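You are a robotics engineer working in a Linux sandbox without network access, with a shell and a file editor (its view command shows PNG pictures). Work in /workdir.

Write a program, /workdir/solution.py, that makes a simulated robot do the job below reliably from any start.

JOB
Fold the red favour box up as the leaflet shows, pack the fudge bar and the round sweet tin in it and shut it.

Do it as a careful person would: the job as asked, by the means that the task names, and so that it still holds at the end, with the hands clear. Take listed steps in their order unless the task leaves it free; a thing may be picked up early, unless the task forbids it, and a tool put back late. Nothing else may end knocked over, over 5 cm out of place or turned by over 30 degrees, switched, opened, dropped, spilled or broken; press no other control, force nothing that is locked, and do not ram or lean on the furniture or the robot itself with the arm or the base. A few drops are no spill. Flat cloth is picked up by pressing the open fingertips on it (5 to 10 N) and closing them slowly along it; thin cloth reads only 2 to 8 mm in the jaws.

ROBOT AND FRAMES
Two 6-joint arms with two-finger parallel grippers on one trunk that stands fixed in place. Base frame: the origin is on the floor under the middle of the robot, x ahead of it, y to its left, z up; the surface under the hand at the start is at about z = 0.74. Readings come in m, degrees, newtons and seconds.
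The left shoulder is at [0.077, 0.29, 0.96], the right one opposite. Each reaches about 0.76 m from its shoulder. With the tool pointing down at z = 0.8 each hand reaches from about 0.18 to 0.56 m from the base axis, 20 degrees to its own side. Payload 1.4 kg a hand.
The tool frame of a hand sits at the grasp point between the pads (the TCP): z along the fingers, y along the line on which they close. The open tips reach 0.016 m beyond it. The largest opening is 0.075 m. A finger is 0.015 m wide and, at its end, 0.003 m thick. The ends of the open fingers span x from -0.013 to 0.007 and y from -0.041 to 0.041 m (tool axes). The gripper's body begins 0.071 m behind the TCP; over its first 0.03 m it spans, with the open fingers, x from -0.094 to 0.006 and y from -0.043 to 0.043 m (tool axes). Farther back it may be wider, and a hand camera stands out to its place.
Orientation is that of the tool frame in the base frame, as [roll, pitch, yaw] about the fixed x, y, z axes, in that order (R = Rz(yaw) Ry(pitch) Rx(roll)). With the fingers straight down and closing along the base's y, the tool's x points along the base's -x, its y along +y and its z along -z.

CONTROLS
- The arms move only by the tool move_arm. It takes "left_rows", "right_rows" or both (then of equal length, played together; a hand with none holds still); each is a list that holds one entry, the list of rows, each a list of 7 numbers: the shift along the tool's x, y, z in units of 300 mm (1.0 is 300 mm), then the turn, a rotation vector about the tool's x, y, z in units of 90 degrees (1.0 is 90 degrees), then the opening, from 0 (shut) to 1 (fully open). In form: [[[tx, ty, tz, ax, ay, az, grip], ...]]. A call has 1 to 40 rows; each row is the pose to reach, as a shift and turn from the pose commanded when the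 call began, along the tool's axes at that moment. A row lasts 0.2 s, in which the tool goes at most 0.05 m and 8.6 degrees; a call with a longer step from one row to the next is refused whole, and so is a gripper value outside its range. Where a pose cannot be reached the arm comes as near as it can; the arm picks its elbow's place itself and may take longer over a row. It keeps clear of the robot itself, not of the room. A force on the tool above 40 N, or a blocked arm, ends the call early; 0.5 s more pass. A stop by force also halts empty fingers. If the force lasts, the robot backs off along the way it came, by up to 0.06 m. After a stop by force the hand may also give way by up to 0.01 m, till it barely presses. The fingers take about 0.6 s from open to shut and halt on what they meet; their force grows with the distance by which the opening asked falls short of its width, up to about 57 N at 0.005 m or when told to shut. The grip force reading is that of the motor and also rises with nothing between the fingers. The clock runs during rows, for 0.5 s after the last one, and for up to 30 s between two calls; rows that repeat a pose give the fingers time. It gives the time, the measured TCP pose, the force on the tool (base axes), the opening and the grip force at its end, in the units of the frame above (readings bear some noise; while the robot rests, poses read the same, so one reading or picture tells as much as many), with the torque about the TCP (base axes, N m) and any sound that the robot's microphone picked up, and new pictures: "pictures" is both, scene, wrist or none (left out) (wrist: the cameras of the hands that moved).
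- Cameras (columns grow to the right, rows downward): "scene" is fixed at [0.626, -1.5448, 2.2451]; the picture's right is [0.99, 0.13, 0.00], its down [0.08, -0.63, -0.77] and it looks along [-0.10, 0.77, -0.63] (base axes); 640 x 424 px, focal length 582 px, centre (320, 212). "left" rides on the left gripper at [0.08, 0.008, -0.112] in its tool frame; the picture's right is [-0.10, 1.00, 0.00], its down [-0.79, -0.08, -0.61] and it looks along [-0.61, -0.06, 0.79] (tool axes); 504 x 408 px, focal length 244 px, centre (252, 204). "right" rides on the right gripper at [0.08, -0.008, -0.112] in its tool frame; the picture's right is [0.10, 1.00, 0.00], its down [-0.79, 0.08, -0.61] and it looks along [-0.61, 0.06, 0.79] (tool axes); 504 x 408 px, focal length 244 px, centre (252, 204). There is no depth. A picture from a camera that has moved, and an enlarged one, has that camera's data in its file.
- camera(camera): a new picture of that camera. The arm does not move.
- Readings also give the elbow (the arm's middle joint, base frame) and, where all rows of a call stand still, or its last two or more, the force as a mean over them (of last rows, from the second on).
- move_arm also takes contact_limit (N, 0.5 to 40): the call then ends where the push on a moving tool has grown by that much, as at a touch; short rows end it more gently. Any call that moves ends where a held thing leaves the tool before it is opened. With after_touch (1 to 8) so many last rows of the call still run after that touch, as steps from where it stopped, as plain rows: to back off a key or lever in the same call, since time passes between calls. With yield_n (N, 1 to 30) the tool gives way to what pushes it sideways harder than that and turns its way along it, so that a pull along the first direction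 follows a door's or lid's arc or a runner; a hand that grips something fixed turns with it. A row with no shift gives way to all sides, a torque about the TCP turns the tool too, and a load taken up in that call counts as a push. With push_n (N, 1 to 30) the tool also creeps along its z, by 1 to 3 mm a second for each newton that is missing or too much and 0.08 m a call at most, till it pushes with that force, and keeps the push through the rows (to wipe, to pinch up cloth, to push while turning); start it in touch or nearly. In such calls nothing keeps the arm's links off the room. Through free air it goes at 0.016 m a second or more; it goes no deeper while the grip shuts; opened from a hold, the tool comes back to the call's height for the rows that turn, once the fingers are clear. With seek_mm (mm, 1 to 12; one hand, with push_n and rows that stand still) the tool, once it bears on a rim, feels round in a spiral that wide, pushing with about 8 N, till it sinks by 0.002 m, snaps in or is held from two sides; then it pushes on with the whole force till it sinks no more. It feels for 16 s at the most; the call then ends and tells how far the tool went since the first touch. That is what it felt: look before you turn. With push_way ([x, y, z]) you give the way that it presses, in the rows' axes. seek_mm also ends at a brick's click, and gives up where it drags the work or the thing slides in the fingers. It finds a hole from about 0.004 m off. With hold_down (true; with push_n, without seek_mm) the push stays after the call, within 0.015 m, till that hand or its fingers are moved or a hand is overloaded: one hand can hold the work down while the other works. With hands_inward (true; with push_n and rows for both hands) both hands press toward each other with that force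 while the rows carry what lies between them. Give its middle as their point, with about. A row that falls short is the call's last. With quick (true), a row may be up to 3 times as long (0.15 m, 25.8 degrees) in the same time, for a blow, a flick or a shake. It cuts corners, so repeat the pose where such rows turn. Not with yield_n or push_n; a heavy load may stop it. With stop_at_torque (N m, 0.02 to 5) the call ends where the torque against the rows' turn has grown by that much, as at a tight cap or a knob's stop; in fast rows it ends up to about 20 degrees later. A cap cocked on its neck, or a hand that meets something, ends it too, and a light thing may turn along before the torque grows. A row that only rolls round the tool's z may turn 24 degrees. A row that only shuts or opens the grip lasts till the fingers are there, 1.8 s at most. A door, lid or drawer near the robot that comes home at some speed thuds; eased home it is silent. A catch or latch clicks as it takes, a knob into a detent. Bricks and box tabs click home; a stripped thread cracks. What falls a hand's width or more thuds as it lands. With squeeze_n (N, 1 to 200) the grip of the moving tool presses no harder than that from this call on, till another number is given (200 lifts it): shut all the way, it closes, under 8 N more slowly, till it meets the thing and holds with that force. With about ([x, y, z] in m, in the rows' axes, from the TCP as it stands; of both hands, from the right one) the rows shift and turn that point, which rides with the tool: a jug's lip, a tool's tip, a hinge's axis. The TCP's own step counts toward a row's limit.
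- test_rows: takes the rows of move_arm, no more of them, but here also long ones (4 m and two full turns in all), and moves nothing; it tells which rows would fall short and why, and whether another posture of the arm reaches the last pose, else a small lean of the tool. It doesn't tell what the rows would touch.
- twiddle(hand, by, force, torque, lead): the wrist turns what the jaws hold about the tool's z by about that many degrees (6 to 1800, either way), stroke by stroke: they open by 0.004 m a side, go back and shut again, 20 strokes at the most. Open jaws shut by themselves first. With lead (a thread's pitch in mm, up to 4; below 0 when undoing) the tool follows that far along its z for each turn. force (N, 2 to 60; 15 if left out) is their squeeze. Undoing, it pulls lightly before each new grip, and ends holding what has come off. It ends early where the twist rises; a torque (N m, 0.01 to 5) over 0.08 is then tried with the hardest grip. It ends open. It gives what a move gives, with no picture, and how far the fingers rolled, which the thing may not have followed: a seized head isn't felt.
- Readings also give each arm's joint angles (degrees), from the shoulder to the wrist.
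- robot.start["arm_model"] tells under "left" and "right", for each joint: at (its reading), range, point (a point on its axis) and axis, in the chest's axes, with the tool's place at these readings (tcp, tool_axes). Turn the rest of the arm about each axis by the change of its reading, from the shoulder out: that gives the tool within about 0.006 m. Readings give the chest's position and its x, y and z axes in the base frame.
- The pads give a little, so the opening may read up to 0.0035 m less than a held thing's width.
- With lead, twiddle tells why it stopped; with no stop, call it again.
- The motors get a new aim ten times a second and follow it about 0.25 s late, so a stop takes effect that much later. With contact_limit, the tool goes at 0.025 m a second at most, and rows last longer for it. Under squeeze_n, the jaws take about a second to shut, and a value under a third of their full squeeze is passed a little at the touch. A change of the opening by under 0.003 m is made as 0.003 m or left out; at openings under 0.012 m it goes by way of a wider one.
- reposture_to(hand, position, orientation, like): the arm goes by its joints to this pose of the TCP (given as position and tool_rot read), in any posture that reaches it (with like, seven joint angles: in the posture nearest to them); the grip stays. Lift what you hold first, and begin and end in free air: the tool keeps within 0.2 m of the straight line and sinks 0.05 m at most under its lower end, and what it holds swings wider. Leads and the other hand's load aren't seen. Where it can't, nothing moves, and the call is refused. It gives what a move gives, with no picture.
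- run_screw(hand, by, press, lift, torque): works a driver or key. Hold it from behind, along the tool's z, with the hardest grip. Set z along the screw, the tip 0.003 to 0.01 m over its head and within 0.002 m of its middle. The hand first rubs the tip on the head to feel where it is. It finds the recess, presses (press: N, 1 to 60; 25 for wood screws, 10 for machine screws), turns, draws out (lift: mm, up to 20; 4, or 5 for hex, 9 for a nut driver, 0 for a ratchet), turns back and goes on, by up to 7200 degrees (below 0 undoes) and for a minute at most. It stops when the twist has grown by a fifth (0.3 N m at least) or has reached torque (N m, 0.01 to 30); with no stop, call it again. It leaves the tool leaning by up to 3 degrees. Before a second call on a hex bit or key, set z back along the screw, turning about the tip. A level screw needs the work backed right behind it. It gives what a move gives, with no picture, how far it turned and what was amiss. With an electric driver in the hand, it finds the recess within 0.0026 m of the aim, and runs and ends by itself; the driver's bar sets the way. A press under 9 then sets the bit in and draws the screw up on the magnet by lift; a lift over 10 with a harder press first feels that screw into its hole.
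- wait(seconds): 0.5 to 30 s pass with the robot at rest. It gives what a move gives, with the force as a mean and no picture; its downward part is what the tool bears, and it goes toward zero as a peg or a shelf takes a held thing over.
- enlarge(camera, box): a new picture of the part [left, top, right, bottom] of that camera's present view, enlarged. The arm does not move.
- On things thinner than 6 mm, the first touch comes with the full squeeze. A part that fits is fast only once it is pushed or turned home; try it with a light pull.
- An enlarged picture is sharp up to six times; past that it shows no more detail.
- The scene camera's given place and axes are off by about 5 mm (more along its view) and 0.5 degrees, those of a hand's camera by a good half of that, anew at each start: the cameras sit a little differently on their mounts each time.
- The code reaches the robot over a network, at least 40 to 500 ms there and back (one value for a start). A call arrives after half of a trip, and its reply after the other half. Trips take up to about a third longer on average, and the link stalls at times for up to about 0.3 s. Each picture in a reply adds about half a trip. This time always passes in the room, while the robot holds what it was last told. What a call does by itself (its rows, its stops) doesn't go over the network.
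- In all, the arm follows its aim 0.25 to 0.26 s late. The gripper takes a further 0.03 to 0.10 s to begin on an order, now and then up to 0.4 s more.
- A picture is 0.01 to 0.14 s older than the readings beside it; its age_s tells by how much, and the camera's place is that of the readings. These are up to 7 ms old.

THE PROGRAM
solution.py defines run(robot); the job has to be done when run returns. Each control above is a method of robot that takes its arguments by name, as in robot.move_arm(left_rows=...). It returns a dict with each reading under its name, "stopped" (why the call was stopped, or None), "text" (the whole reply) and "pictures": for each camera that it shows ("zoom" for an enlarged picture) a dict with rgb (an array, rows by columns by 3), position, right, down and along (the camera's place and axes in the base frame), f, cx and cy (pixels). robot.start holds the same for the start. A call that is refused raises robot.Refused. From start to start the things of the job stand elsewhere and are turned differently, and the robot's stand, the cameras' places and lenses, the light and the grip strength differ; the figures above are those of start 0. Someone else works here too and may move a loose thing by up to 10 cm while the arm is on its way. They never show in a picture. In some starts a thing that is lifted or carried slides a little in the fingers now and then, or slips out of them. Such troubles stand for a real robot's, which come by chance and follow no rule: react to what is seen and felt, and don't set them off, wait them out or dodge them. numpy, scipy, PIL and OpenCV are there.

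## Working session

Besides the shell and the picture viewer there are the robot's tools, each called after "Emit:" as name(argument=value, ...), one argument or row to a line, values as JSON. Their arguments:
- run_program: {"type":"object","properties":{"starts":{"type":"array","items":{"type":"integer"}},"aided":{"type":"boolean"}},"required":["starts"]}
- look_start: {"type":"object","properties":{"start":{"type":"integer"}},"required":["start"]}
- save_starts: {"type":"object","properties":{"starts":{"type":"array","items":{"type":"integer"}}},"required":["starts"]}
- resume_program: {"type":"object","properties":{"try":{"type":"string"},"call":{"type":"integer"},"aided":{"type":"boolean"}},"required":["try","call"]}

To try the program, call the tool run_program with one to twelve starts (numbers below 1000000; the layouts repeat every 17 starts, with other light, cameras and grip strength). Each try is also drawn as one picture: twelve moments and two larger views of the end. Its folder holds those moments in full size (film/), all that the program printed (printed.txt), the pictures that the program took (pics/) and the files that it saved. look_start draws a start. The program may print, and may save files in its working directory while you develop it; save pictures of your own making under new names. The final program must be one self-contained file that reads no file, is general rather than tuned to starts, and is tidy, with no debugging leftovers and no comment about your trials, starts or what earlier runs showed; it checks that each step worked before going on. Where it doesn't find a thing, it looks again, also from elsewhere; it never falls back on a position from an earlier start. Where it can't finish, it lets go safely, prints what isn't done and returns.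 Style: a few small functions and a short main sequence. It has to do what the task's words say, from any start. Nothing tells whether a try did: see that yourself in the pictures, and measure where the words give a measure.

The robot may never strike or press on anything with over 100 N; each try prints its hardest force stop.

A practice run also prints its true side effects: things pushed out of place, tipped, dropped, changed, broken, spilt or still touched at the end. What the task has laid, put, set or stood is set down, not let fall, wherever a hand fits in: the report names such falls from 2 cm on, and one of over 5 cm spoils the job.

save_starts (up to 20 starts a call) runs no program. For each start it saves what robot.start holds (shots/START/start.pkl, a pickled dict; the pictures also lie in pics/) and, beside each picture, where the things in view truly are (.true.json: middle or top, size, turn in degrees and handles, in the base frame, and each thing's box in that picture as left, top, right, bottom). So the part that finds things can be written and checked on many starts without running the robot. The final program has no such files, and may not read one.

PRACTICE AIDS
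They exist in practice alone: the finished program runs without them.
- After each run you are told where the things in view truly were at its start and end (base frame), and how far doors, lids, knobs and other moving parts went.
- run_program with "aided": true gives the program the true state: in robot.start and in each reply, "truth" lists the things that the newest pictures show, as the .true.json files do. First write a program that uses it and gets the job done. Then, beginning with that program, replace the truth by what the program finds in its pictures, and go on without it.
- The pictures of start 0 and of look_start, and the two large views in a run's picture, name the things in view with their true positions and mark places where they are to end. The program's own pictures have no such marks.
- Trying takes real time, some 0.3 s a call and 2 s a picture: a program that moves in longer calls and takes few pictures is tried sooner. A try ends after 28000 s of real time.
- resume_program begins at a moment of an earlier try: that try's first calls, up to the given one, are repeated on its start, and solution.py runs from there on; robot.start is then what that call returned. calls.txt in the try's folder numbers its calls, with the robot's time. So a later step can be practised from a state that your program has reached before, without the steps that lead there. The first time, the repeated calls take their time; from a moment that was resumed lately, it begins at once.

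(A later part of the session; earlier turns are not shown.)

```bash
cd /workdir; ls -la dev dev/src runs | head -120
```

```text
dev:
total 228
drwxr-xr-x 3 agent agent  4096 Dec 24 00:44 .
drwxr-xr-x 7 agent agent  4096 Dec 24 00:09 ..
-rw-r--r-- 1 agent agent  3371 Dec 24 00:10 cal.py
-rw-r--r-- 1 agent agent  2742 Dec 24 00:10 cal2.py
-rw-r--r-- 1 agent agent 77149 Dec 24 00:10 calres.pkl
-rw-r--r-- 1 agent agent  2678 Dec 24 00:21 colfit.py
-rw-r--r-- 1 agent agent  2487 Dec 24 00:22 colfit2.py
-rw-r--r-- 1 agent agent  1488 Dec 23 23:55 dry.py
-rw-r--r-- 1 agent agent  1209 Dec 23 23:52 e1.py
-rw-r--r-- 1 agent agent  1044 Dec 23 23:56 e2.py
-rw-r--r-- 1 agent agent  1322 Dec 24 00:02 e3.py
-rw-r--r-- 1 agent agent   976 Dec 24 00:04 e4.py
-rw-r--r-- 1 agent agent  1546 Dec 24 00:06 e5.py
-rw-r--r-- 1 agent agent  1518 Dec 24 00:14 e6.py
-rw-r--r-- 1 agent agent  1560 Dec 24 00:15 e6b.py
-rw-r--r-- 1 agent agent  1512 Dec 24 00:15 e7.py
-rw-r--r-- 1 agent agent  1911 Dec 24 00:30 e8.py
-rw-r--r-- 1 agent agent  3801 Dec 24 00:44 exp.py
-rw-r--r-- 1 agent agent  1584 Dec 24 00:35 fing.py
-rw-r--r-- 1 agent agent   769 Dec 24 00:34 fr.py
-rw-r--r-- 1 agent agent  1636 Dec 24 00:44 go.py
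-rw-r--r-- 1 agent agent  4535 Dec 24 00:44 harness.py
-rw-r--r-- 1 agent agent   602 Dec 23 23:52 kin.py
-rwxr-xr-x 1 agent agent   390 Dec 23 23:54 last.sh
-rw-r--r-- 1 agent agent  1410 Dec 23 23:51 lay.py
-rw-r--r-- 1 agent agent  5425 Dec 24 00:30 lib0.py
-rw-r--r-- 1 agent agent  5075 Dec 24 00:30 lib1.py
-rw-r--r-- 1 agent agent   614 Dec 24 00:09 rect.py
-rw-r--r-- 1 agent agent 15374 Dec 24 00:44 sim.py
drwxr-xr-x 2 agent agent  4096 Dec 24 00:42 src
-rw-r--r-- 1 agent agent  1523 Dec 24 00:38 t1.py
-rw-r--r-- 1 agent agent  1956 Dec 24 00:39 t2.py
-rw-r--r-- 1 agent agent  1132 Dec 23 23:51 util.py

dev/src:
total 40
drwxr-xr-x 2 agent agent  4096 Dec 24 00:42 .
drwxr-xr-x 3 agent agent  4096 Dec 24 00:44 ..
-rw-r--r-- 1 agent agent  6836 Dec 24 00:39 a_geom.py
-rw-r--r-- 1 agent agent  8754 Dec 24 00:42 b_vision.py
-rw-r--r-- 1 agent agent 10127 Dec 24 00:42 c_motion.py

runs:
total 92
drwxr-xr-x 23 agent agent 4096 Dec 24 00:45 .
drwxr-xr-x  7 agent agent 4096 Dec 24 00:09 ..
drwxr-xr-x  4 agent agent 4096 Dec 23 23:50 002_start4
drwxr-xr-x  4 agent agent 4096 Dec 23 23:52 003_start5
drwxr-xr-x  4 agent agent 4096 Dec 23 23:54 004_start5
drwxr-xr-x  4 agent agent 4096 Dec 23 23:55 005_start4
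drwxr-xr-x  4 agent agent 4096 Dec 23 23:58 006_start14
drwxr-xr-x  4 agent agent 4096 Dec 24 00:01 007_start14
drwxr-xr-x  4 agent agent 4096 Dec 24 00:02 008_start9
drwxr-xr-x  4 agent agent 4096 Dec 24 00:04 009_start9
drwxr-xr-x  4 agent agent 4096 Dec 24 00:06 010_start9
drwxr-xr-x  4 agent agent 4096 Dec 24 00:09 011_start11
drwxr-xr-x  4 agent agent 4096 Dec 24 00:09 011_start14
drwxr-xr-x  4 agent agent 4096 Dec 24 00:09 011_start7
drwxr-xr-x  4 agent agent 4096 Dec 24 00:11 012_start13
drwxr-xr-x  4 agent agent 4096 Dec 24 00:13 013_start13
drwxr-xr-x  4 agent agent 4096 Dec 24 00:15 014_start13
drwxr-xr-x  4 agent agent 4096 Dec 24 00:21 015_start13
drwxr-xr-x  4 agent agent 4096 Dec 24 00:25 016_start16
drwxr-xr-x  4 agent agent 4096 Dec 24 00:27 017_start16
drwxr-xr-x  4 agent agent 4096 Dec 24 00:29 018_start16
drwxr-xr-x  4 agent agent 4096 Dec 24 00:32 019_start16
drwxr-xr-x  4 agent agent 4096 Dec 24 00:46 020_start15
```

```bash
cd /workdir/dev; cat src/a_geom.py src/b_vision.py
```

```text
"""Fold the red favour box as its leaflet shows, pack the fudge and the tin, and shut it.

Lengths are in metres and angles in degrees. Poses are 4 x 4 matrices. The box frame lies in the
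middle of the floor panel, with x to the box's right, y toward the lid and z up.
"""
from collections import namedtuple

import cv2
import numpy as np
from numpy.linalg import inv, norm
from scipy import ndimage
from scipy.spatial.transform import Rotation

TABLE = 0.74
CARD = 0.0028
TIP = 0.016
JAWS = 0.075
X, Y, Z = np.eye(3)


class Failed(Exception):
    """A step did not work."""


# ---------------------------------------------------------------- poses

def sin(angle):
    return np.sin(np.radians(angle))


def cos(angle):
    return np.cos(np.radians(angle))


def unit(v):
    return v / (norm(v, axis=-1, keepdims=True) + 1e-12)


def pose(place=(0, 0, 0), turn=(0, 0, 0)):
    """The pose with this place and this rotation vector."""
    T = np.eye(4)
    T[:3, :3] = cv2.Rodrigues(np.radians(turn))[0]
    T[:3, 3] = place
    return T


def turn_of(T):
    return Rotation.from_matrix(T[:3, :3]).as_rotvec(degrees=True)


def apply(T, points):
    return np.asarray(points) @ T[:3, :3].T + T[:3, 3]


def blend(A, B, share):
    T = A @ pose(turn=share * turn_of(inv(A) @ B))
    T[:3, 3] += share * (B - A)[:3, 3]
    return T


def hand_at(place, along, camera, point=(0, 0, TIP)):
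    """The tool pose that has `point` at `place`, the fingers `along` and the camera on that side."""
    z = unit(np.array(along, float))
    y = unit(np.cross(z, camera))
    T = np.eye(4)
    T[:3, :3] = np.stack([np.cross(y, z), y, z], 1)
    T[:3, 3] = place - T[:3, :3] @ point
    return T


# ---------------------------------------------------------------- the arms' geometry

LINKS = [((0, 0, 0), Z), ((0.02, 0, 0), Y), ((0, 0, 0.264), Y), ((-0.06, 0, 0.245), Y),
         ((0, 0, 0.074), X), ((0, 0, 0), Z)]
WRIST = np.array([-0.044, 0, -0.1663])
MASSES = np.array([0, 1.47, 0.98, 0.47, 0.4, 0.7])
CENTRES = np.array([(0, 0, 0), (0, 0, 0.132), (-0.054, 0, 0.122), (0.05, 0, 0.06), (0, 0, 0), (0, 0, 0.07)])
LOWEST = np.array([-140, -85, 20, -87, -87, -117])
HIGHEST = np.array([140, 115, 173, 87, 87, 117])
FOOT = {"left": np.array([0.06, 0.3, 0.96]), "right": np.array([0.06, -0.3, 0.96])}


def link_poses(hand, joints):
    """The poses of the six joints and of the tool."""
    poses = [pose(FOOT[hand])]
    for (shift, axis), angle in zip(LINKS, joints):
        poses.append(poses[-1] @ pose(shift, axis * angle))
    return np.array(poses[1:] + [poses[-1] @ pose(-WRIST)])


def joint_torques(links, point, force):
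    """What a force on this point does about each joint."""
    axes = np.array([T[:3, :3] @ axis for T, (_, axis) in zip(links, LINKS)])
    return (np.cross(point - links[:6, :3, 3], force) * axes).sum(-1)


def joints_for(hand, T):
    """The joint angles that put the tool at T; out of reach the arm is left stretched."""
    wrist = apply(T, WRIST) - FOOT[hand]
    swing = np.degrees(np.arctan2(wrist[1], wrist[0]))
    pitch, lean, roll = Rotation.from_matrix((pose(turn=-swing * Z) @ T)[:3, :3]).as_euler("YXZ", degrees=True)
    pitch = (pitch + 30) % 360 - 30
    out, up = np.hypot(*wrist[:2]) - 0.02 - 0.074 * sin(pitch), wrist[2] - 0.074 * cos(pitch)
    upper, fore = 0.264, np.hypot(0.06, 0.245)
    bend = np.degrees(np.arccos(np.clip((out**2 + up**2 - upper**2 - fore**2) / (2 * upper * fore), -1, 1)))
    shoulder = np.degrees(np.arctan2(out, up) - np.arctan2(fore * sin(bend), upper + fore * cos(bend)))
    elbow = bend + np.degrees(np.arctan2(0.06, 0.245))
    return np.array([swing, shoulder, elbow, pitch - shoulder - elbow, lean, roll])


def true_tool(hand, joints, errors):
    """Where the tool is at these motor angles, given the errors of its foot, its joints and their sag."""
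    links = link_poses(hand, joints)
    centres = np.array([apply(T, centre) for T, centre in zip(links, CENTRES)])
    load = MASSES @ np.tril(joint_torques(links, centres[:, None], -9.81 * Z))
    tool = link_poses(hand, joints + errors[6:12] + errors[12:18] * load)[-1]
    return pose(FOOT[hand] + errors[:3], errors[3:6]) @ pose(-FOOT[hand]) @ tool


# ---------------------------------------------------------------- the box's geometry

Panel = namedtuple("Panel", "parent hinge outline")


def cut_panel(parent, at, outward, outline):
    """A panel of the flat blank (mm). Its hinge frame has x along the crease and y out over the panel."""
    y = np.array([*outward, 0.0])
    hinge = pose(np.array([*at, 0]) / 1000)
    hinge[:3, :2] = np.stack([np.cross(y, Z), y], 1)
    corners = cv2.convexHull(np.float32(outline))[:, 0] / 1000
    return Panel(parent, hinge, np.c_[corners, np.zeros(len(corners))])


def cut_blank():
    def across(*half):
        return [(side * x, y) for x, y in half for side in (1, -1)]

    panels = {
        "floor": cut_panel(None, (0, 0), (0, 1), across((108.2, -66.5), (108.2, 66.5))),
        "front wall": cut_panel("floor", (0, -66.5), (0, -1), across((106.3, -66.5), (106.3, -131.4))),
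        "back wall": cut_panel("floor", (0, 66.5), (0, 1), across((106.3, 66.5), (106.3, 131.4))),
        "lid": cut_panel("back wall", (0, 131.4), (0, 1), across((97.3, 131.4), (97.3, 260.7))),
        "tuck flap": cut_panel("lid", (0, 260.7), (0, 1), across(
            (92.5, 260.7), (92.5, 298), (89.6, 309), (81.5, 317), (70.5, 320))),
    }
    ear = [(105, 70), (163.5, 70), (167.4, 74), (167.4, 113), (142.6, 126.7), (105, 129.2)]
    wing = [(97, 134.5), (107, 136.2), (115, 140), (124, 146.6), (136, 160.2), (153, 188.6), (153, 235), (97, 254.6)]
    for side, sign in (("right", 1), ("left", -1)):
        for name, parent, at, outline in (
                ("front ear", "front wall", (105, -66.5), [(x, -y) for x, y in ear]),
                ("back ear", "back wall", (105, 66.5), ear),
                ("outer wall", "floor", (108.2, 0), [(108.2, 68), (173.3, 68), (173.3, -68), (108.2, -68)]),
                ("wall top", f"{side} outer wall", (173.3, 0), [(173.3, 63.7), (180.2, 63.7), (180.2, -63.7), (173.3, -63.7)]),
                ("inner wall", f"{side} wall top", (180.2, 0), [(180.2, 63.7), (243.5, 60.6), (243.5, -60.6), (180.2, -63.7)]),
                ("lid wing", "lid", (97, 131.4), wing)):
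            panels[f"{side} {name}"] = cut_panel(parent, (sign * at[0], at[1]), (sign, 0), np.array(outline) * (sign, 1))
    return panels


PANELS = cut_blank()
CREASES = list(PANELS)[1:]


def panel_poses(floor, angles):
    """For each panel, the pose that carries it from the flat blank to where it is."""
    poses = {"floor": floor}
    for name, angle in zip(CREASES, angles):
        parent, hinge, _ = PANELS[name]
        poses[name] = poses[parent] @ pose(hinge[:3, 3], angle * hinge[:3, 0]) @ pose(-hinge[:3, 3])
    return poses


# ---------------------------------------------------------------- seeing the box

Shot = namedtuple("Shot", "hand joints width rgb focal centre")
FLOOR, ANGLES, JITTER = slice(0, 6), slice(6, 22), slice(22, 28)
ERRORS = {"left": slice(28, 52), "right": slice(52, 76)}
ERROR_SPREAD = np.r_[0.01, 0.005, 0.004, 0.4, 0.7, 0.3, [0.4] * 3, [2.5] * 3,
                     0.001, 0.05, 0.1, 0.4, 0.6, 0.001, [0.003] * 3, [0.25] * 3]
JITTER_SPREAD = np.r_[[0.0006] * 3, [0.13] * 3]
FINGER_OUTLINE = np.array([(7, 19, -43.3), (6.5, 7.5, -14.9), (6.1, 2.4, 13.3), (4.7, 2.2, 16), (3.6, 0.2, 16),
                           (-11.1, -0.1, 7.8), (-45.3, 1.6, -33.1)]) / 1000


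def dots_along(corners, spacing):
    """Evenly spaced points on a polyline, and its direction at each."""
    dots = [(a + (b - a) * (i + 0.5) / n, unit(b - a)) for a, b in zip(corners, corners[1:])
            for n in [max(1, round(norm(b - a) / spacing))] for i in range(n)]
    return np.array(dots).transpose(1, 0, 2)


def rim_of(name):
    """Points round a panel, the way out at each, and whether it is a cut edge rather than a crease."""
    outline = PANELS[name].outline
    points, along = dots_along(np.r_[outline, outline[:1]], 0.008)
    out = np.cross(along, Z)
    joined = [other for other in PANELS if name == PANELS[other].parent or other == PANELS[name].parent]
    return points, out, ~np.any([covers(other, points + 0.001 * out) for other in joined], 0)


def covers(name, points):
    outline = PANELS[name].outline
    out = np.cross(np.roll(outline, -1, 0) - outline, Z)
    return (points @ out.T < (outline * out).sum(1)).all(1)


RIMS = {name: rim_of(name) for name in PANELS}
RIM_PANEL = np.concatenate([[name] * len(rim[0]) for name, rim in RIMS.items()])
RIM_CUT = np.concatenate([rim[2] for rim in RIMS.values()])


def redness(rgb):
    r, g, b = np.moveaxis(rgb.astype(np.float32), -1, 0)
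    return (r - g - np.maximum(g - b, 0)) / (r + g + 20)


def project(shot, points):
    return points[..., :2] / np.maximum(points[..., 2:], 0.005) * shot.focal + shot.centre


def rays_at(shot, pixels):
    return np.concatenate([(pixels - shot.centre) / shot.focal, np.ones_like(pixels[..., :1])], -1)


def sample(image, pixels):
    """The image's values at a two-dimensional array of pixels; NaN outside it."""
    return cv2.remap(np.float32(image), np.float32(pixels), None, cv2.INTER_LINEAR, borderValue=(np.nan,) * 3)


def depth_of_box(poses, rays):
    """How far along each ray the box lies, for panel poses in the camera's frame."""
    depth = np.full(len(rays), np.inf)
    for name, T in poses.items():
        far = T[:3, 3] @ T[:3, 2] / (rays @ T[:3, 2] + 1e-12)
        hit = (far > 0) & (far < depth) & covers(name, apply(inv(T), rays * far[:, None]))
        depth[hit] = far[hit]
    return depth


def edge_offsets(strength, steps):
    """Where each row of edge strengths peaks, and whether it has a clear peak."""
    strength = np.nan_to_num(strength).clip(0)
    peak = (strength * (1 - 0.5 * abs(steps) / abs(steps).max())).argmax(1)
    weight = strength**2 * (abs(np.arange(len(steps)) - peak[:, None]) <= 3)
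    return weight @ steps / (weight.sum(1) + 1e-9), weight.max(1) > 6**2


class Tracker:
    """A Kalman filter for the box's pose, its crease angles and the errors of both arms and their cameras.

    It is fed with the edges of the box and of the fingers in the hand cameras' pictures.
    """

    def __init__(self, mounts):
        self.mounts = mounts
        self.state = np.zeros(76)
        self.state[2] = TABLE + CARD / 2
        spread = np.r_[0.02, 0.02, 0.0002, 0.05, 0.05, 4, [0.1] * 16, JITTER_SPREAD, ERROR_SPREAD, ERROR_SPREAD]
        self.doubt = np.diag(spread**2)

    def box(self, state=None):
        x = self.state if state is None else state
        return pose(x[:3], x[5] * Z) @ pose(turn=(x[3], x[4], 0))

    def angle(self, crease):
        return self.state[ANGLES][CREASES.index(crease)]

    def tool(self, hand, joints):
        return true_tool(hand, joints, self.state[ERRORS[hand]])

    def reset(self, index, spread, value=None):
        """Forget what was known of these entries of the state."""
        index = np.arange(len(self.state))[index]
        self.doubt[index] = self.doubt[:, index] = 0
        self.doubt[index, index] = np.square(spread)
        if value is not None:
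            self.state[index] = value

    def camera(self, shot, state):
        errors, jitter = state[ERRORS[shot.hand]], state[JITTER]
        tool = true_tool(shot.hand, shot.joints, errors) @ pose(jitter[:3], jitter[3:])
        return tool, self.mounts[shot.hand] @ pose(errors[18:21], errors[21:])

    def panels_seen(self, shot, state):
        tool, mount = self.camera(shot, state)
        return panel_poses(inv(tool @ mount) @ self.box(state), state[ANGLES]), mount

    def edges(self, shot, state):
        """Points on the rims of the visible faces and of the fingers, and their directions (camera frame)."""
        poses, mount = self.panels_seen(shot, state)
        points, along = [], []
        for name, T in poses.items():
            face = -np.sign(T[:3, 3] @ T[:3, 2])
            points.append(apply(T, RIMS[name][0] + face * CARD / 2 * Z))
            along.append(face * RIMS[name][1] @ np.array([T[:3, 1], -T[:3, 0], T[:3, 2]]))
        dots, ways = dots_along(FINGER_OUTLINE, 0.005)
        for side in (1, -1):
            points.append(apply(inv(mount), (dots + shot.width / 2 * Y) * (1, side, 1)))
            along.append(side * ways * (1, side, 1) @ mount[:3, :3])
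        return np.concatenate(points), np.concatenate(along), poses

    def match(self, shot, state, reach):
        """Look within `reach` pixels of each expected edge point for the real edge."""
        points, along, poses = self.edges(shot, state)
        pixels = project(shot, points)
        out = unit(project(shot, points + 0.001 * along) - pixels) @ np.array([[0, 1], [-1, 0]])
        n = len(RIM_PANEL)
        through = np.array([poses[name][:3, 2] for name in RIM_PANEL])
        through *= np.sign((through * points[:n]).sum(1, keepdims=True)) * CARD
        cut_width = ((project(shot, points[:n] + through) - pixels[:n]) * out[:n]).sum(1)
        behind = depth_of_box(poses, rays_at(shot, pixels[:n] + (5 + cut_width.clip(0))[:, None] * out[:n]))
        hidden = np.minimum(depth_of_box(poses, rays_at(shot, pixels[:n] - out[:n])), behind) < points[:n, 2] - 0.008
        inside = (abs(pixels / shot.centre - 1) < 0.98).all(1) & (points[:, 2] > 0.04)
        due = inside & np.r_[~hidden & (np.isinf(behind) | RIM_CUT & (cut_width > 1.2)),
                             np.full(len(points) - n, shot.width > 0.07)]
        steps = np.arange(-reach - 6, reach + 6.1, 0.5)
        rgb = sample(shot.rgb, pixels[:, None] + steps[:, None] * out[:, None])
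        red, level, chroma = redness(rgb), rgb[..., 0], rgb[..., 0] - rgb[..., 1]

        def at(values, shift):
            return values[:, 12 + shift:values.shape[1] - 12 + shift]

        leaves_card = (at(red, -4) > 0.2) & (at(level, 12) > 0.5 * at(level, -4))
        leaves_card[:n] &= np.where(np.isinf(behind)[:, None], at(red, 12)[:n] < 0.12, at(red, 12)[:n] > 0.2)
        leaves_finger = (at(red, -5) < 0.2) & (at(level, 4) > 1.6 * at(level, -4))
        strength = np.r_[((at(chroma, -1) - at(chroma, 1)) * leaves_card)[:n],
                         ((at(level, 1) - at(level, -1)) * leaves_finger)[n:]]
        offset, clear = edge_offsets(strength, steps[12:-12])
        return due, due & clear, offset, out

    def slopes(self, shot, state):
        """How the edge points' pixels change with each entry of the state."""
        base = project(shot, self.edges(shot, state)[0])
        slopes = np.zeros((*base.shape, len(state)))
        for i in np.r_[:JITTER.stop, ERRORS[shot.hand]]:
            slopes[..., i] = (project(shot, self.edges(shot, state + 1e-5 * np.eye(len(state))[i])[0]) - base) / 1e-5
        return slopes

    def fit(self, shot, guess):
        """The state near `guess` that fits the picture, its covariance, and the edge points due and confirmed."""
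        state, prior = guess, inv(self.doubt)
        for reach in (40, 25, 14, 8, 5, 3, 3):
            due, seen, offset, out = self.match(shot, state, reach)
            J = np.einsum("ni,nij->nj", out, self.slopes(shot, state))[seen]
            step = np.zeros(len(state))
            for _ in range(4):
                weight = 1 / ((reach / 4)**2 + 3 * (offset[seen] - J @ step)**2)
                doubt = inv(prior + J.T * weight @ J)
                step = doubt @ (J.T @ (weight * offset[seen]) + prior @ (guess - state))
            state = state + step
        return state, doubt, due, seen & (abs(offset) < 1.5)
```

```bash
cd /workdir/dev; cat src/c_motion.py harness.py exp.py go.py last.sh
```

```text
# ---------------------------------------------------------------- moving the arms

STIFFNESS = np.array([400, 400, 400, 22, 15, 15])
SLACK = np.array([0.05, 0.25, 0.2, 0.5, 0.55, 0.5])
BEAM = np.array([(-0.2, -0.49, 0.82), (0.15, 0.49, 0.93)])
NO_FORCE = np.zeros(3)


def hull_balls():
    """Balls that cover an arm: the link of each, its centre, its radius and how it moves with the jaws."""
    rods = [(1, (0, 0, 150), (0, 0, 264), 42, 0), (2, (-60, 0, 40), (-60, 0, 245), 38, 0),
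            (3, (-45, 0, 10), (-60, 0, 74), 34, 0), (4, (0, 0, -10), (0, 0, 55), 33, 0),
            (6, (0, 0, -112), (60, 0, -112), 13, 0), (6, (85, -4, -120), (85, 4, -120), 26, 0)]
    rods += [(6, (x, -29, -86), (x, 29, -86), 15, 0) for x in (-8, -44, -80)]
    rods += [(6, (6 - r, side * r, z), (x + r, side * r, z), r, side) for side in (1, -1)
             for z, x, r in ((13, -7, 2), (0, -17, 3), (-15, -30, 4), (-32, -45, 7), (-55, -90, 11))]
    balls = [(link, *centre, radius, side) for link, a, b, radius, side in rods
             for centre in np.linspace(a, b, 2 + int(norm(np.subtract(a, b)) / max(1.4 * radius, 16)))]
    balls = np.array(balls)
    return balls[:, 0].astype(int), balls[:, 1:4] / 1000, balls[:, 4] / 1000, balls[:, 5]


BALL_LINK, BALL_CENTRE, BALL_RADIUS, BALL_SIDE = hull_balls()


def hull(hand, joints, width):
    links = link_poses(hand, joints)[BALL_LINK]
    return np.einsum("nij,nj->ni", links[:, :3, :3], BALL_CENTRE + np.outer(BALL_SIDE * width / 2, Y)) + links[:, :3, 3]


def gap_to_panel(name, T, balls):
    points, outline = apply(inv(T), balls), PANELS[name].outline
    out = unit(np.cross(np.roll(outline, -1, 0) - outline, Z))
    beside = (points @ out.T - (outline * out).sum(1)).max(1).clip(0)
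    return (np.hypot(beside, points[:, 2]) - BALL_RADIUS).min() - CARD / 2


class Arm:
    """One arm. It takes true tool poses and allows for its errors, its joints' friction and their softness."""

    def __init__(self, rig, hand):
        self.rig, self.hand = rig, hand
        self.jaws = self.width
        self.restart(self.reading())

    def restart(self, command):
        self.command, self.aim = command, joints_for(self.hand, command)
        self.slack, self.preload = np.zeros(6), np.zeros(6)

    def reading(self):
        readings = self.rig.readings
        turn = Rotation.from_euler("xyz", readings[self.hand + "_tool_rot"], degrees=True)
        return pose(readings[self.hand + "_position"], turn.as_rotvec(degrees=True))

    @property
    def width(self):
        return self.rig.readings[self.hand + "_gripper_width"]

    @property
    def joints(self):
        return joints_for(self.hand, self.reading())

    @property
    def tool(self):
        return self.rig.tracker.tool(self.hand, self.joints)

    @property
    def goal(self):
        return self.rig.tracker.tool(self.hand, self.aim)

    def solve(self, T):
        """The motor angles at which the tool is truly at T."""
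        joints = joints_for(self.hand, T)
        for _ in range(4):
            offset = inv(self.rig.tracker.tool(self.hand, joints)) @ link_poses(self.hand, joints)[-1]
            joints = joints_for(self.hand, T @ offset)
        return joints

    def move(self, poses, force=NO_FORCE, jaws=None, point=(0, 0, TIP), pace=0.02, **options):
        """Go through the poses in straight lines, leaning on `point` of the tool with `force`.

        Force, jaws and point are given once or for each pose.
        """
        n = len(poses)
        rows, before = [], self.goal
        for T, push, width, at in zip(poses, np.broadcast_to(force, (n, 3)),
                                      np.broadcast_to(self.jaws if jaws is None else jaws, n), np.broadcast_to(point, (n, 3))):
            preload = np.degrees(joint_torques(link_poses(self.hand, self.solve(T)), apply(T, at), push) / STIFFNESS)
            way = max(norm((T - before)[:3, 3]), 0.004 * norm(turn_of(inv(before) @ T)))
            for share in np.linspace(0, 1, 2 + int(way / pace))[1:]:
                rows.append((self.solve(blend(before, T, share)), self.preload + share * (preload - self.preload),
                             self.jaws + share * (width - self.jaws)))
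            before, self.preload, self.jaws = T, preload, width
        self.follow(rows, **options)

    def trim(self):
        """Make up for what the joints fell short of their aim."""
        miss = self.aim - self.joints
        self.preload = self.preload + miss
        self.slack = np.clip(self.slack + 2 * miss, -SLACK, SLACK)
        self.follow([(self.aim, self.preload, self.jaws)])

    def follow(self, rows, **options):
        """Run rows of joint angles, joint preload and jaw width."""
        steps = [(self.command, 0)]
        for joints, preload, width in rows:
            self.slack, self.aim = np.clip(self.slack + 4 * (joints - self.aim), -SLACK, SLACK), joints
            A, B = steps[-1][0], link_poses(self.hand, np.clip(joints + self.slack + preload, LOWEST, HIGHEST))[-1]
            parts = 1 + int(max(norm((B - A)[:3, 3]) / 0.048, norm(turn_of(inv(A) @ B)) / 8.3))
            steps += [(blend(A, B, (i + 1) / parts), width) for i in range(parts)]
        for first in range(1, len(steps), 40):
            batch = steps[first:first + 40]
            rows = [np.r_[D[:3, 3] / 0.3, turn_of(D) / 90, np.clip(width / JAWS, 0, 1)].tolist()
                    for T, width in batch for D in [inv(self.command) @ T]]
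            reply = self.rig.call("move_arm", **{self.hand + "_rows": [rows]}, **options)
            self.command = batch[-1][0]
            if reply["stopped"] or "approached as far" in reply["text"]:
                self.restart(self.reading())
                raise Failed(f"the {self.hand} hand was stopped on its way")

    def shift(self, by, **options):
        self.move([pose(by) @ self.goal], **options)

    def gap(self, joints, width, panels, others):
        """The least distance from this arm to the box, the other arm, the table and the robot's beam."""
        balls = hull(self.hand, joints_for(self.hand, self.rig.tracker.tool(self.hand, joints)), width)
        return min(min(gap_to_panel(name, T, balls) for name, T in panels.items()),
                   (norm(balls[:, None] - others, axis=2) - BALL_RADIUS[:, None] - BALL_RADIUS).min() - 0.005,
                   (norm(balls - balls.clip(*BEAM), axis=1) - BALL_RADIUS).min(),
                   (balls[:, 2] - BALL_RADIUS).min() - TABLE - 0.025)

    def route(self, end, width):
        """A short way through free air to these joint angles, as a list of joint angles."""
        other = self.rig.other(self)
        scene = width, self.rig.panels(), hull(other.hand, other.joints, other.width)
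        rng = np.random.default_rng(0)

        def line(a, b):
            sweep = norm(hull(self.hand, a, 0) - hull(self.hand, a + 0.01 * (b - a), 0), axis=1).max() * 100
            return list(np.linspace(a, b, 2 + int(max(sweep / 0.025, abs(b - a).max() / 8)))[1:])

        def near(joints):
            shift = rng.normal((0, 0, 0.08), 0.06)
            return np.clip(joints_for(self.hand, pose(shift) @ link_poses(self.hand, joints)[-1]), LOWEST, HIGHEST)

        ends = [(joints, self.gap(joints, *scene) - 0.002) for joints in (self.aim, end)]
        ways = [[]] + [[near(self.aim + rng.random(6) * (end - self.aim))] for _ in range(100)]
        ways += [[near(self.aim), near(end)] for _ in range(100)]
        ways = [sum((line(a, b) for a, b in zip([self.aim, *way], [*way, end])), []) for way in ways]
        for way in sorted(ways, key=len):
            if all(self.gap(joints, *scene) > min(0.02, *(gap + 0.001 * abs(joints - at).max() for at, gap in ends))
                   for joints in way[2::5] + way):
                return way
        raise Failed(f"there is no free way for the {self.hand} hand")

    def travel(self, T, jaws=JAWS):
        """Go to T through free air."""
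        end = self.solve(T)
        if (end < LOWEST).any() or (end > HIGHEST).any():
            raise Failed(f"the {self.hand} hand cannot reach its place")
        way = self.route(end, max(jaws, self.jaws))
        self.jaws, self.preload = jaws, np.zeros(6)
        self.follow([(joints, self.preload, jaws) for joints in way])

    def synchronise(self):
        """Tell the robot the present pose outright, so that rows count from a known command."""
        T = self.reading()
        self.rig.call("reposture_to", hand=self.hand, position=T[:3, 3].tolist(),
                      orientation=list(self.rig.readings[self.hand + "_tool_rot"]))
        self.restart(T)

    def shoot(self):
        picture = self.rig.call("camera", camera=self.hand)["pictures"][self.hand]
        return Shot(self.hand, self.joints, self.width, picture["rgb"], picture["f"], centre_of(picture))


def centre_of(picture):
    return np.array([picture["cx"], picture["cy"]]) - 0.5


def camera_of(picture):
    axes = Rotation.from_matrix(np.stack([picture["right"], picture["down"], picture["along"]], 1))
    return pose(picture["position"], axes.as_rotvec(degrees=True))


class Rig:
    """The robot with its two arms and what it knows of the box."""

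    def __init__(self, robot):
        self.robot, self.readings = robot, dict(robot.start)
        self.left, self.right = self.arms = Arm(self, "left"), Arm(self, "right")
        self.tracker = Tracker({arm.hand: inv(arm.reading()) @ camera_of(robot.start["pictures"][arm.hand])
                                for arm in self.arms})

    def call(self, control, **arguments):
        reply = getattr(self.robot, control)(**arguments)
        self.readings.update(reply)
        return reply

    def other(self, arm):
        return self.right if arm is self.left else self.left

    def panels(self):
        return panel_poses(self.tracker.box(), self.tracker.state[ANGLES])

    @property
    def box(self):
        return self.tracker.box()

    def hinge(self, crease):
        """The crease's frame: x along it, y over the unfolded panel, z the way that it folds."""
        return self.panels()[PANELS[crease].parent] @ PANELS[crease].hinge



# ================= dev harness
import builtins,pickle,base64,zlib,traceback,time
from PIL import Image
np.set_printoptions(precision=1,suppress=True,linewidth=200)
_log=open('log.txt','w');DEV=dict(n=0,T={},k=0,shots=[])
def print(*a): builtins.print(*a,file=_log,flush=True)
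def abbr(n): return ''.join(w[0] for w in n.split())
_call=Rig.call
def _logged(rig,control,**kw):
    r=_call(rig,control,**kw);DEV['n']+=1;DEV['rig']=rig
    for x in r.get('truth',[]): DEV['T'][x['name'].replace('red favour box ','')]=dict(x,n=DEV['n'])
    for l in r.get('text','').split('\n'):
        if l and not l.startswith(('clock','left_','right_','chest')) and not any(k in l for k in('joints allow','as was asked','its own','taken','stops so far')): print('  NOTE',DEV['n'],l[:200])
    if r.get('stopped') and hasattr(rig.robot,'touch'): print('  STOP',r['stopped'])
    return r
Rig.call=_logged
def tbox():
    b=DEV['T']['red favour box'];return pose(b['centre'],b['yaw']*Z)
def tang(c): return DEV['T'].get(c,{}).get('now',0)
def tstr(every=False):
    if 'red favour box' not in DEV['T']: return ''
    b=DEV['T']['red favour box'];old=DEV.setdefault('old',{});o=f"[{b['centre'][0]*1000:.0f} {b['centre'][1]*1000:.0f} {b['centre'][2]*1000-741.4:.0f} {b['yaw']:.0f} {b.get('tilt')}]"
    for c in CREASES:
        if abs(tang(c)-(0 if every else old.get(c,0)))>1.4: o+=f" {abbr(c)}:{tang(c):.0f}";old[c]=tang(c)
    return o
def show(arm,tag='',pt=(0,0,TIP)):
    rig=arm.rig;B=inv(rig.box);t=''
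    if hasattr(rig.robot,'touch'): t=' '.join(f"{a}/{abbr(b) if b!='table' else 'T'}={f:.0f}" for (a,b),f in rig.robot.touch.items() if f>.3);rig.robot.touch.clear()
    I=lambda v:' '.join(str(int(round(x))) for x in v)
    print(DEV['n'],tag,arm.hand[0],'tip',I(apply(B@arm.tool,pt)*1000),'err',I((apply(B@arm.tool,pt)-apply(B@arm.goal,pt))*1000),'F',I(B[:3,:3]@rig.readings[arm.hand+'_ft_force']),f"w{arm.width*1000:.1f}/{rig.readings[arm.hand+'_grip_force']:.0f}",tstr(),t)
def save(im,name=None):
    DEV['k']+=1;Image.fromarray(im).save(f"{name or 'z'}{DEV['k']}.png")
def zoom(rig,at=(0,0,.05),half=.16,eye=(.5,-.3,.35)):
    P=apply(rig.box,at)
    if hasattr(rig.robot,'view'): return save(rig.robot.view(apply(rig.box,np.add(at,eye)),P,150*norm(eye)/half))
    p=DEV['scene'];d=P-p['position'];z=d@p['along'];u=p['cx']+p['f']*(d@p['right'])/z;v=p['cy']+p['f']*(d@p['down'])/z;w=p['f']*half/z
    save(rig.call('enlarge',camera='scene',box=[int(max(0,u-w*1.3)),int(max(0,v-w)),int(min(640,u+w*1.3)),int(min(424,v+w))])['pictures']['zoom']['rgb'])
def overlay(t,shot,x,due,ok):
    im=shot.rgb.copy()
    for q,o in zip(project(shot,t.edges(shot,x)[0])[due],ok[due]): cv2.circle(im,tuple(q.round().astype(int).tolist()),1,(0,255,0) if o else (0,0,255),-1)
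    return im
_shoot=Arm.shoot
def _kept(arm):
    s=_shoot(arm);t=arm.rig.tracker
    pickle.dump(dict(shot=tuple(s._replace(rgb=cv2.imencode('.png',s.rgb)[1])),state=t.state,doubt=t.doubt,mounts=t.mounts,T=DEV['T'],n=DEV['n']),open(f"shot{DEV['n']:03d}.pkl",'wb'));return s
Arm.shoot=_kept
def mark(rig,name):
    st=dict(dev={k:v for k,v in DEV.items() if k!='rig'},tracker=rig.tracker.__dict__,arms=[{k:v for k,v in a.__dict__.items() if k!='rig'} for a in rig.arms],
            rig={k:v for k,v in rig.__dict__.items() if k not in('robot','readings','left','right','arms','tracker')},readings={k:v for k,v in rig.readings.items() if k not in('pictures','truth','arm_model')})
    pickle.dump(st,open(f'mark_{name}.pkl','wb'));print('MARK',name,DEV['n'],f"t={rig.readings['clock']:.0f}",tstr(True))
    if hasattr(rig.robot,'view'): pickle.dump(rig.robot,open(f'sim_{name}.pkl','wb'))
def restore(robot,st):
    rig=Rig.__new__(Rig);rig.__dict__.update(st['rig']);rig.robot=robot;rig.readings=st['readings'];rig.tracker=Tracker.__new__(Tracker);rig.tracker.__dict__.update(st['tracker']);DEV.update(st['dev']);DEV['k']=0
    rig.left,rig.right=rig.arms=Arm.__new__(Arm),Arm.__new__(Arm)
    for a,d in zip(rig.arms,st['arms']): a.__dict__.update(d);a.rig=rig
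    return rig
def run(robot):
    if RESUME: rig=restore(robot,pickle.loads(zlib.decompress(base64.b64decode(RESUME))))
    else:
        rig=Rig(robot);DEV['scene']={k:v for k,v in robot.start['pictures']['scene'].items() if k!='rgb'}
        for x in robot.start.get('truth',[]): DEV['T'][x['name'].replace('red favour box ','')]=x
    try:
        for name in TODO: globals()['st_'+name](rig);mark(rig,name)
    except Exception: print(traceback.format_exc(-3)[-600:]);show(rig.left);show(rig.right);zoom(rig)
def see(arm,keep=False):
    t=arm.rig.tracker;shot=arm.shoot();t.reset(JITTER,JITTER_SPREAD,0)
    t.state,t.doubt,due,ok=t.fit(shot,t.state);save(overlay(t,shot,t.state,due,ok),'z' if keep else 'o')
    print(DEV['n'],'see',arm.hand[0],ok.sum(),due.sum(),(t.state[:2]*1000),t.state[5].round(1),*[f"{abbr(c)}:{t.angle(c):.0f}" for c in CREASES if abs(t.angle(c))>1.4],'true',tstr(True))
def moved(rig,mm=5,deg=2,**ang):
    t=rig.tracker;t.reset([0,1,5],[mm/1000,mm/1000,deg])
    for i,c in enumerate(CREASES):
        if abbr(c) in ang: t.reset([6+i],8,tang(c) if ang[abbr(c)] is None else ang[abbr(c)])
def down(arm,place,yaw=0,tilt=(0,0)):
    out=unit((place-FOOT[arm.hand])*(1,1,0));side=np.cross(Z,out)
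    return hand_at(place,-Z+out*np.tan(np.radians(tilt[0]))+side*np.tan(np.radians(tilt[1])),-out*cos(yaw)-side*sin(yaw))
def park(arm): arm.travel(down(arm,np.array([.3,.33 if arm.hand=='left' else -.25,1.0])))
def st_cal(rig):
    t=rig.tracker;t.state[:2]=tbox()[:2,3];t.state[5]=turn_of(tbox())[2]
    for a in rig.arms: a.synchronise()
    park(rig.left)
    for a,views in((rig.right,[((.36,.04,.9),0,(35,0)),((.3,.05,.87),55,(25,10)),((.4,.05,.87),-55,(25,-10))]),(rig.left,[((.38,.2,.92),0,(25,0)),((.36,.15,.87),70,(0,25)),((.38,.28,.87),-70,(0,-25))])):
        for p,yaw,tilt in views: a.travel(down(a,np.array(p),yaw,tilt));see(a)
        if a is rig.right: park(a)
def st_drag(rig):
    a=rig.left;G=pose((.37,.17,TABLE+CARD/2),-20*Z)
    for _ in range(2):
        T=hand_at((0,.05,CARD/2),-Z,-X);B=rig.box
        a.travel(B@pose(.05*Z)@T);see(a);a.move([B@T]);a.move([B@T],force=-10*Z);show(a,'press')
        a.move([G@T],force=-10*Z+5*unit((G@T-B@T)[:3,3]));show(a,'dragged');a.move([a.tool,pose(.08*Z)@a.goal])
        t=rig.tracker;t.state[:2]+=tbox()[:2,3]-B[:2,3];t.state[5]=turn_of(tbox())[2];moved(rig,15,3);see(a)
def st_pinch(rig):
    a=rig.left;H=rig.hinge('front wall');x=-.03
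    def P(roll,w): return H@pose((x,-.005,CARD/2),roll*X)@hand_at((0,0,0),(-.2,0,-1),X,(0,w/2,TIP))
    a.travel(pose(.05*Z)@P(-1.6,JAWS));see(a);pt=(0,JAWS/2,TIP)
    a.move([pose(.008*Z)@P(-1.6,JAWS)]);a.trim();show(a,'hover',pt)
    a.move([P(-1.6,JAWS)]*2,force=[0*Z,-12*Z],point=(0,.025,TIP));show(a,'press',pt)
    a.move([P(-1.6,.07)],force=-16*Z,point=(0,.025,TIP),jaws=.055,squeeze_n=16);show(a,'squeeze',pt)
    a.move([P(r,.066) for r in(5,15,25,35,45)],force=-22*Z,point=pt);show(a,'rolled',pt);zoom(rig)
    a.move([P(15,.066)],force=-15*Z,point=pt);a.move([P(15,.07)],force=-3*Z,jaws=JAWS,squeeze_n=200);a.move([pose(.08*Z)@P(0,.07)]);show(a,'off')
    moved(rig,fw=None);see(a)
def st_back(rig):
    a,b=rig.left,rig.right;B=rig.box
    lean=lambda deg,p,pt=(0,0,TIP):B@hand_at(p,(.15,-sin(deg),-cos(deg)),-X,pt)
    a.travel(lean(25,(-.04,.328,.05)),jaws=0);see(a)
    T=B@hand_at((-.02,.02,CARD/2),(0.1,sin(45),-cos(45)),-X)
    b.travel(pose(.05*Z)@T,jaws=0);b.move([T,T],force=[0*Z,-22*Z]);show(b,'hold');zoom(rig,(0,.1,.05),.25)
    R=B[:3,:3]
    a.move([lean(25,(-.04,.328,.006))]);a.trim();a.move([lean(25,(-.04,.326,-.0005))],force=-2*Z);show(a,'down')
    a.move([lean(25,(-.04,.322,-.0005))],force=R@(0,-5,0));show(a,'push')
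    def edge(e,ang):
        al=np.cumsum([ang,.8*e,.27*e]);L=np.array([.0649,.1293,.0613]);return np.array([-.04,.0665+L@cos(al),L@sin(al)]),al[-1]
    for seq in([(3,3),(6,6),(10,10)],[(15,15),(20,20),(29,29)],[(29,40),(29,50),(29,60)],[(29,70),(29,80),(29,90)]):
        Ps=[];Fs=[]
        for e,ang in seq:
            p,al=edge(e,ang);r=unit((p-(0,.0665,0))*(0,1,1));Ps.append(lean(min(60,25+ang),p-r*.008*min(1,ang/30)));Fs.append(R@(-3*r+1.6*e/29*np.cross(X,r)))
        a.move(Ps,force=Fs);show(a,ang);zoom(rig,(0,.1,.1),.25)
    a.move([lean(45,(-.04,.2,.28)),lean(45,(-.04,.3,.25))]);show(a,'off');zoom(rig,(0,.1,.1),.25)
"""go.py real|local START stage,stage [from=mark[@rundir]] [k=v sim options]"""
import sys,os,glob,zlib,base64,pickle,re,time
os.environ['OPENBLAS_NUM_THREADS']='1'
sys.path.insert(0,'/workdir/dev')
mode,start,todo=sys.argv[1],int(sys.argv[2]),sys.argv[3].split(',');opt=dict(a.split('=',1) for a in sys.argv[4:])
frm=opt.pop('from',None);cols=int(opt.pop('cols',4));exp=opt.pop('exp','exp.py');quiet=opt.pop('q',0);wd=opt.pop('wd',f'/tmp/loc{start}');res=''
if frm:
    if mode=='local': f=f'{wd}/mark_{frm}.pkl'
    else: f=sorted(glob.glob(f"/workdir/runs/{frm.split('@')[1] if '@' in frm else ''}*_start{start}/mark_{frm.split('@')[0]}.pkl"))[-1]
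    res=base64.b64encode(zlib.compress(open(f,'rb').read())).decode()
    if mode=='real': print('resume try',f.split('/')[-2],'call',pickle.load(open(f,'rb'))['dev']['n'])
src=''.join(open(f).read() for f in sorted(glob.glob('/workdir/dev/src/*.py')))+open('/workdir/dev/harness.py').read()+open('/workdir/dev/'+exp).read()+f'\nTODO={todo!r}\nRESUME={res!r}\n'+opt.pop('set','')+'\n'
if mode=='real': open('/workdir/solution.py','w').write(src);sys.exit()
import sim,util
os.makedirs(wd,exist_ok=True);os.chdir(wd)
for f in glob.glob('*.png'): os.remove(f)
open('prog.py','w').write(src);t0=time.time()
robot=pickle.load(open(f'sim_{frm}.pkl','rb')) if frm else sim.Sim(start,**{k:eval(v) for k,v in opt.items()})
G={};exec(compile(src,wd+'/prog.py','exec'),G);G['run'](robot)
if not quiet:
    print(open('log.txt').read(),f'real {time.time()-t0:.0f}s')
    f=sorted(glob.glob('z*.png'),key=lambda s:int(re.findall(r'\d+',s)[0]))
    if f: util.montage(f,cols,'/workdir/pics/z.png')
#!/bin/bash
# print last run's output and make a montage of its z*.png
d=$(ls -d /workdir/runs/* | sort -V | tail -1); echo $d
[ -z "$Q" ] && cut -c1-${W:-260} $d/log.txt
cd /workdir/dev; python3 -c "
from util import *
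import re
f=sorted(glob.glob('$d/z*.png'),key=lambda s:[int(x) for x in re.findall(r'\d+',os.path.basename(s))])
if f: montage(f,${1:-3},'/workdir/pics/z.png',${2:-1})
"
```

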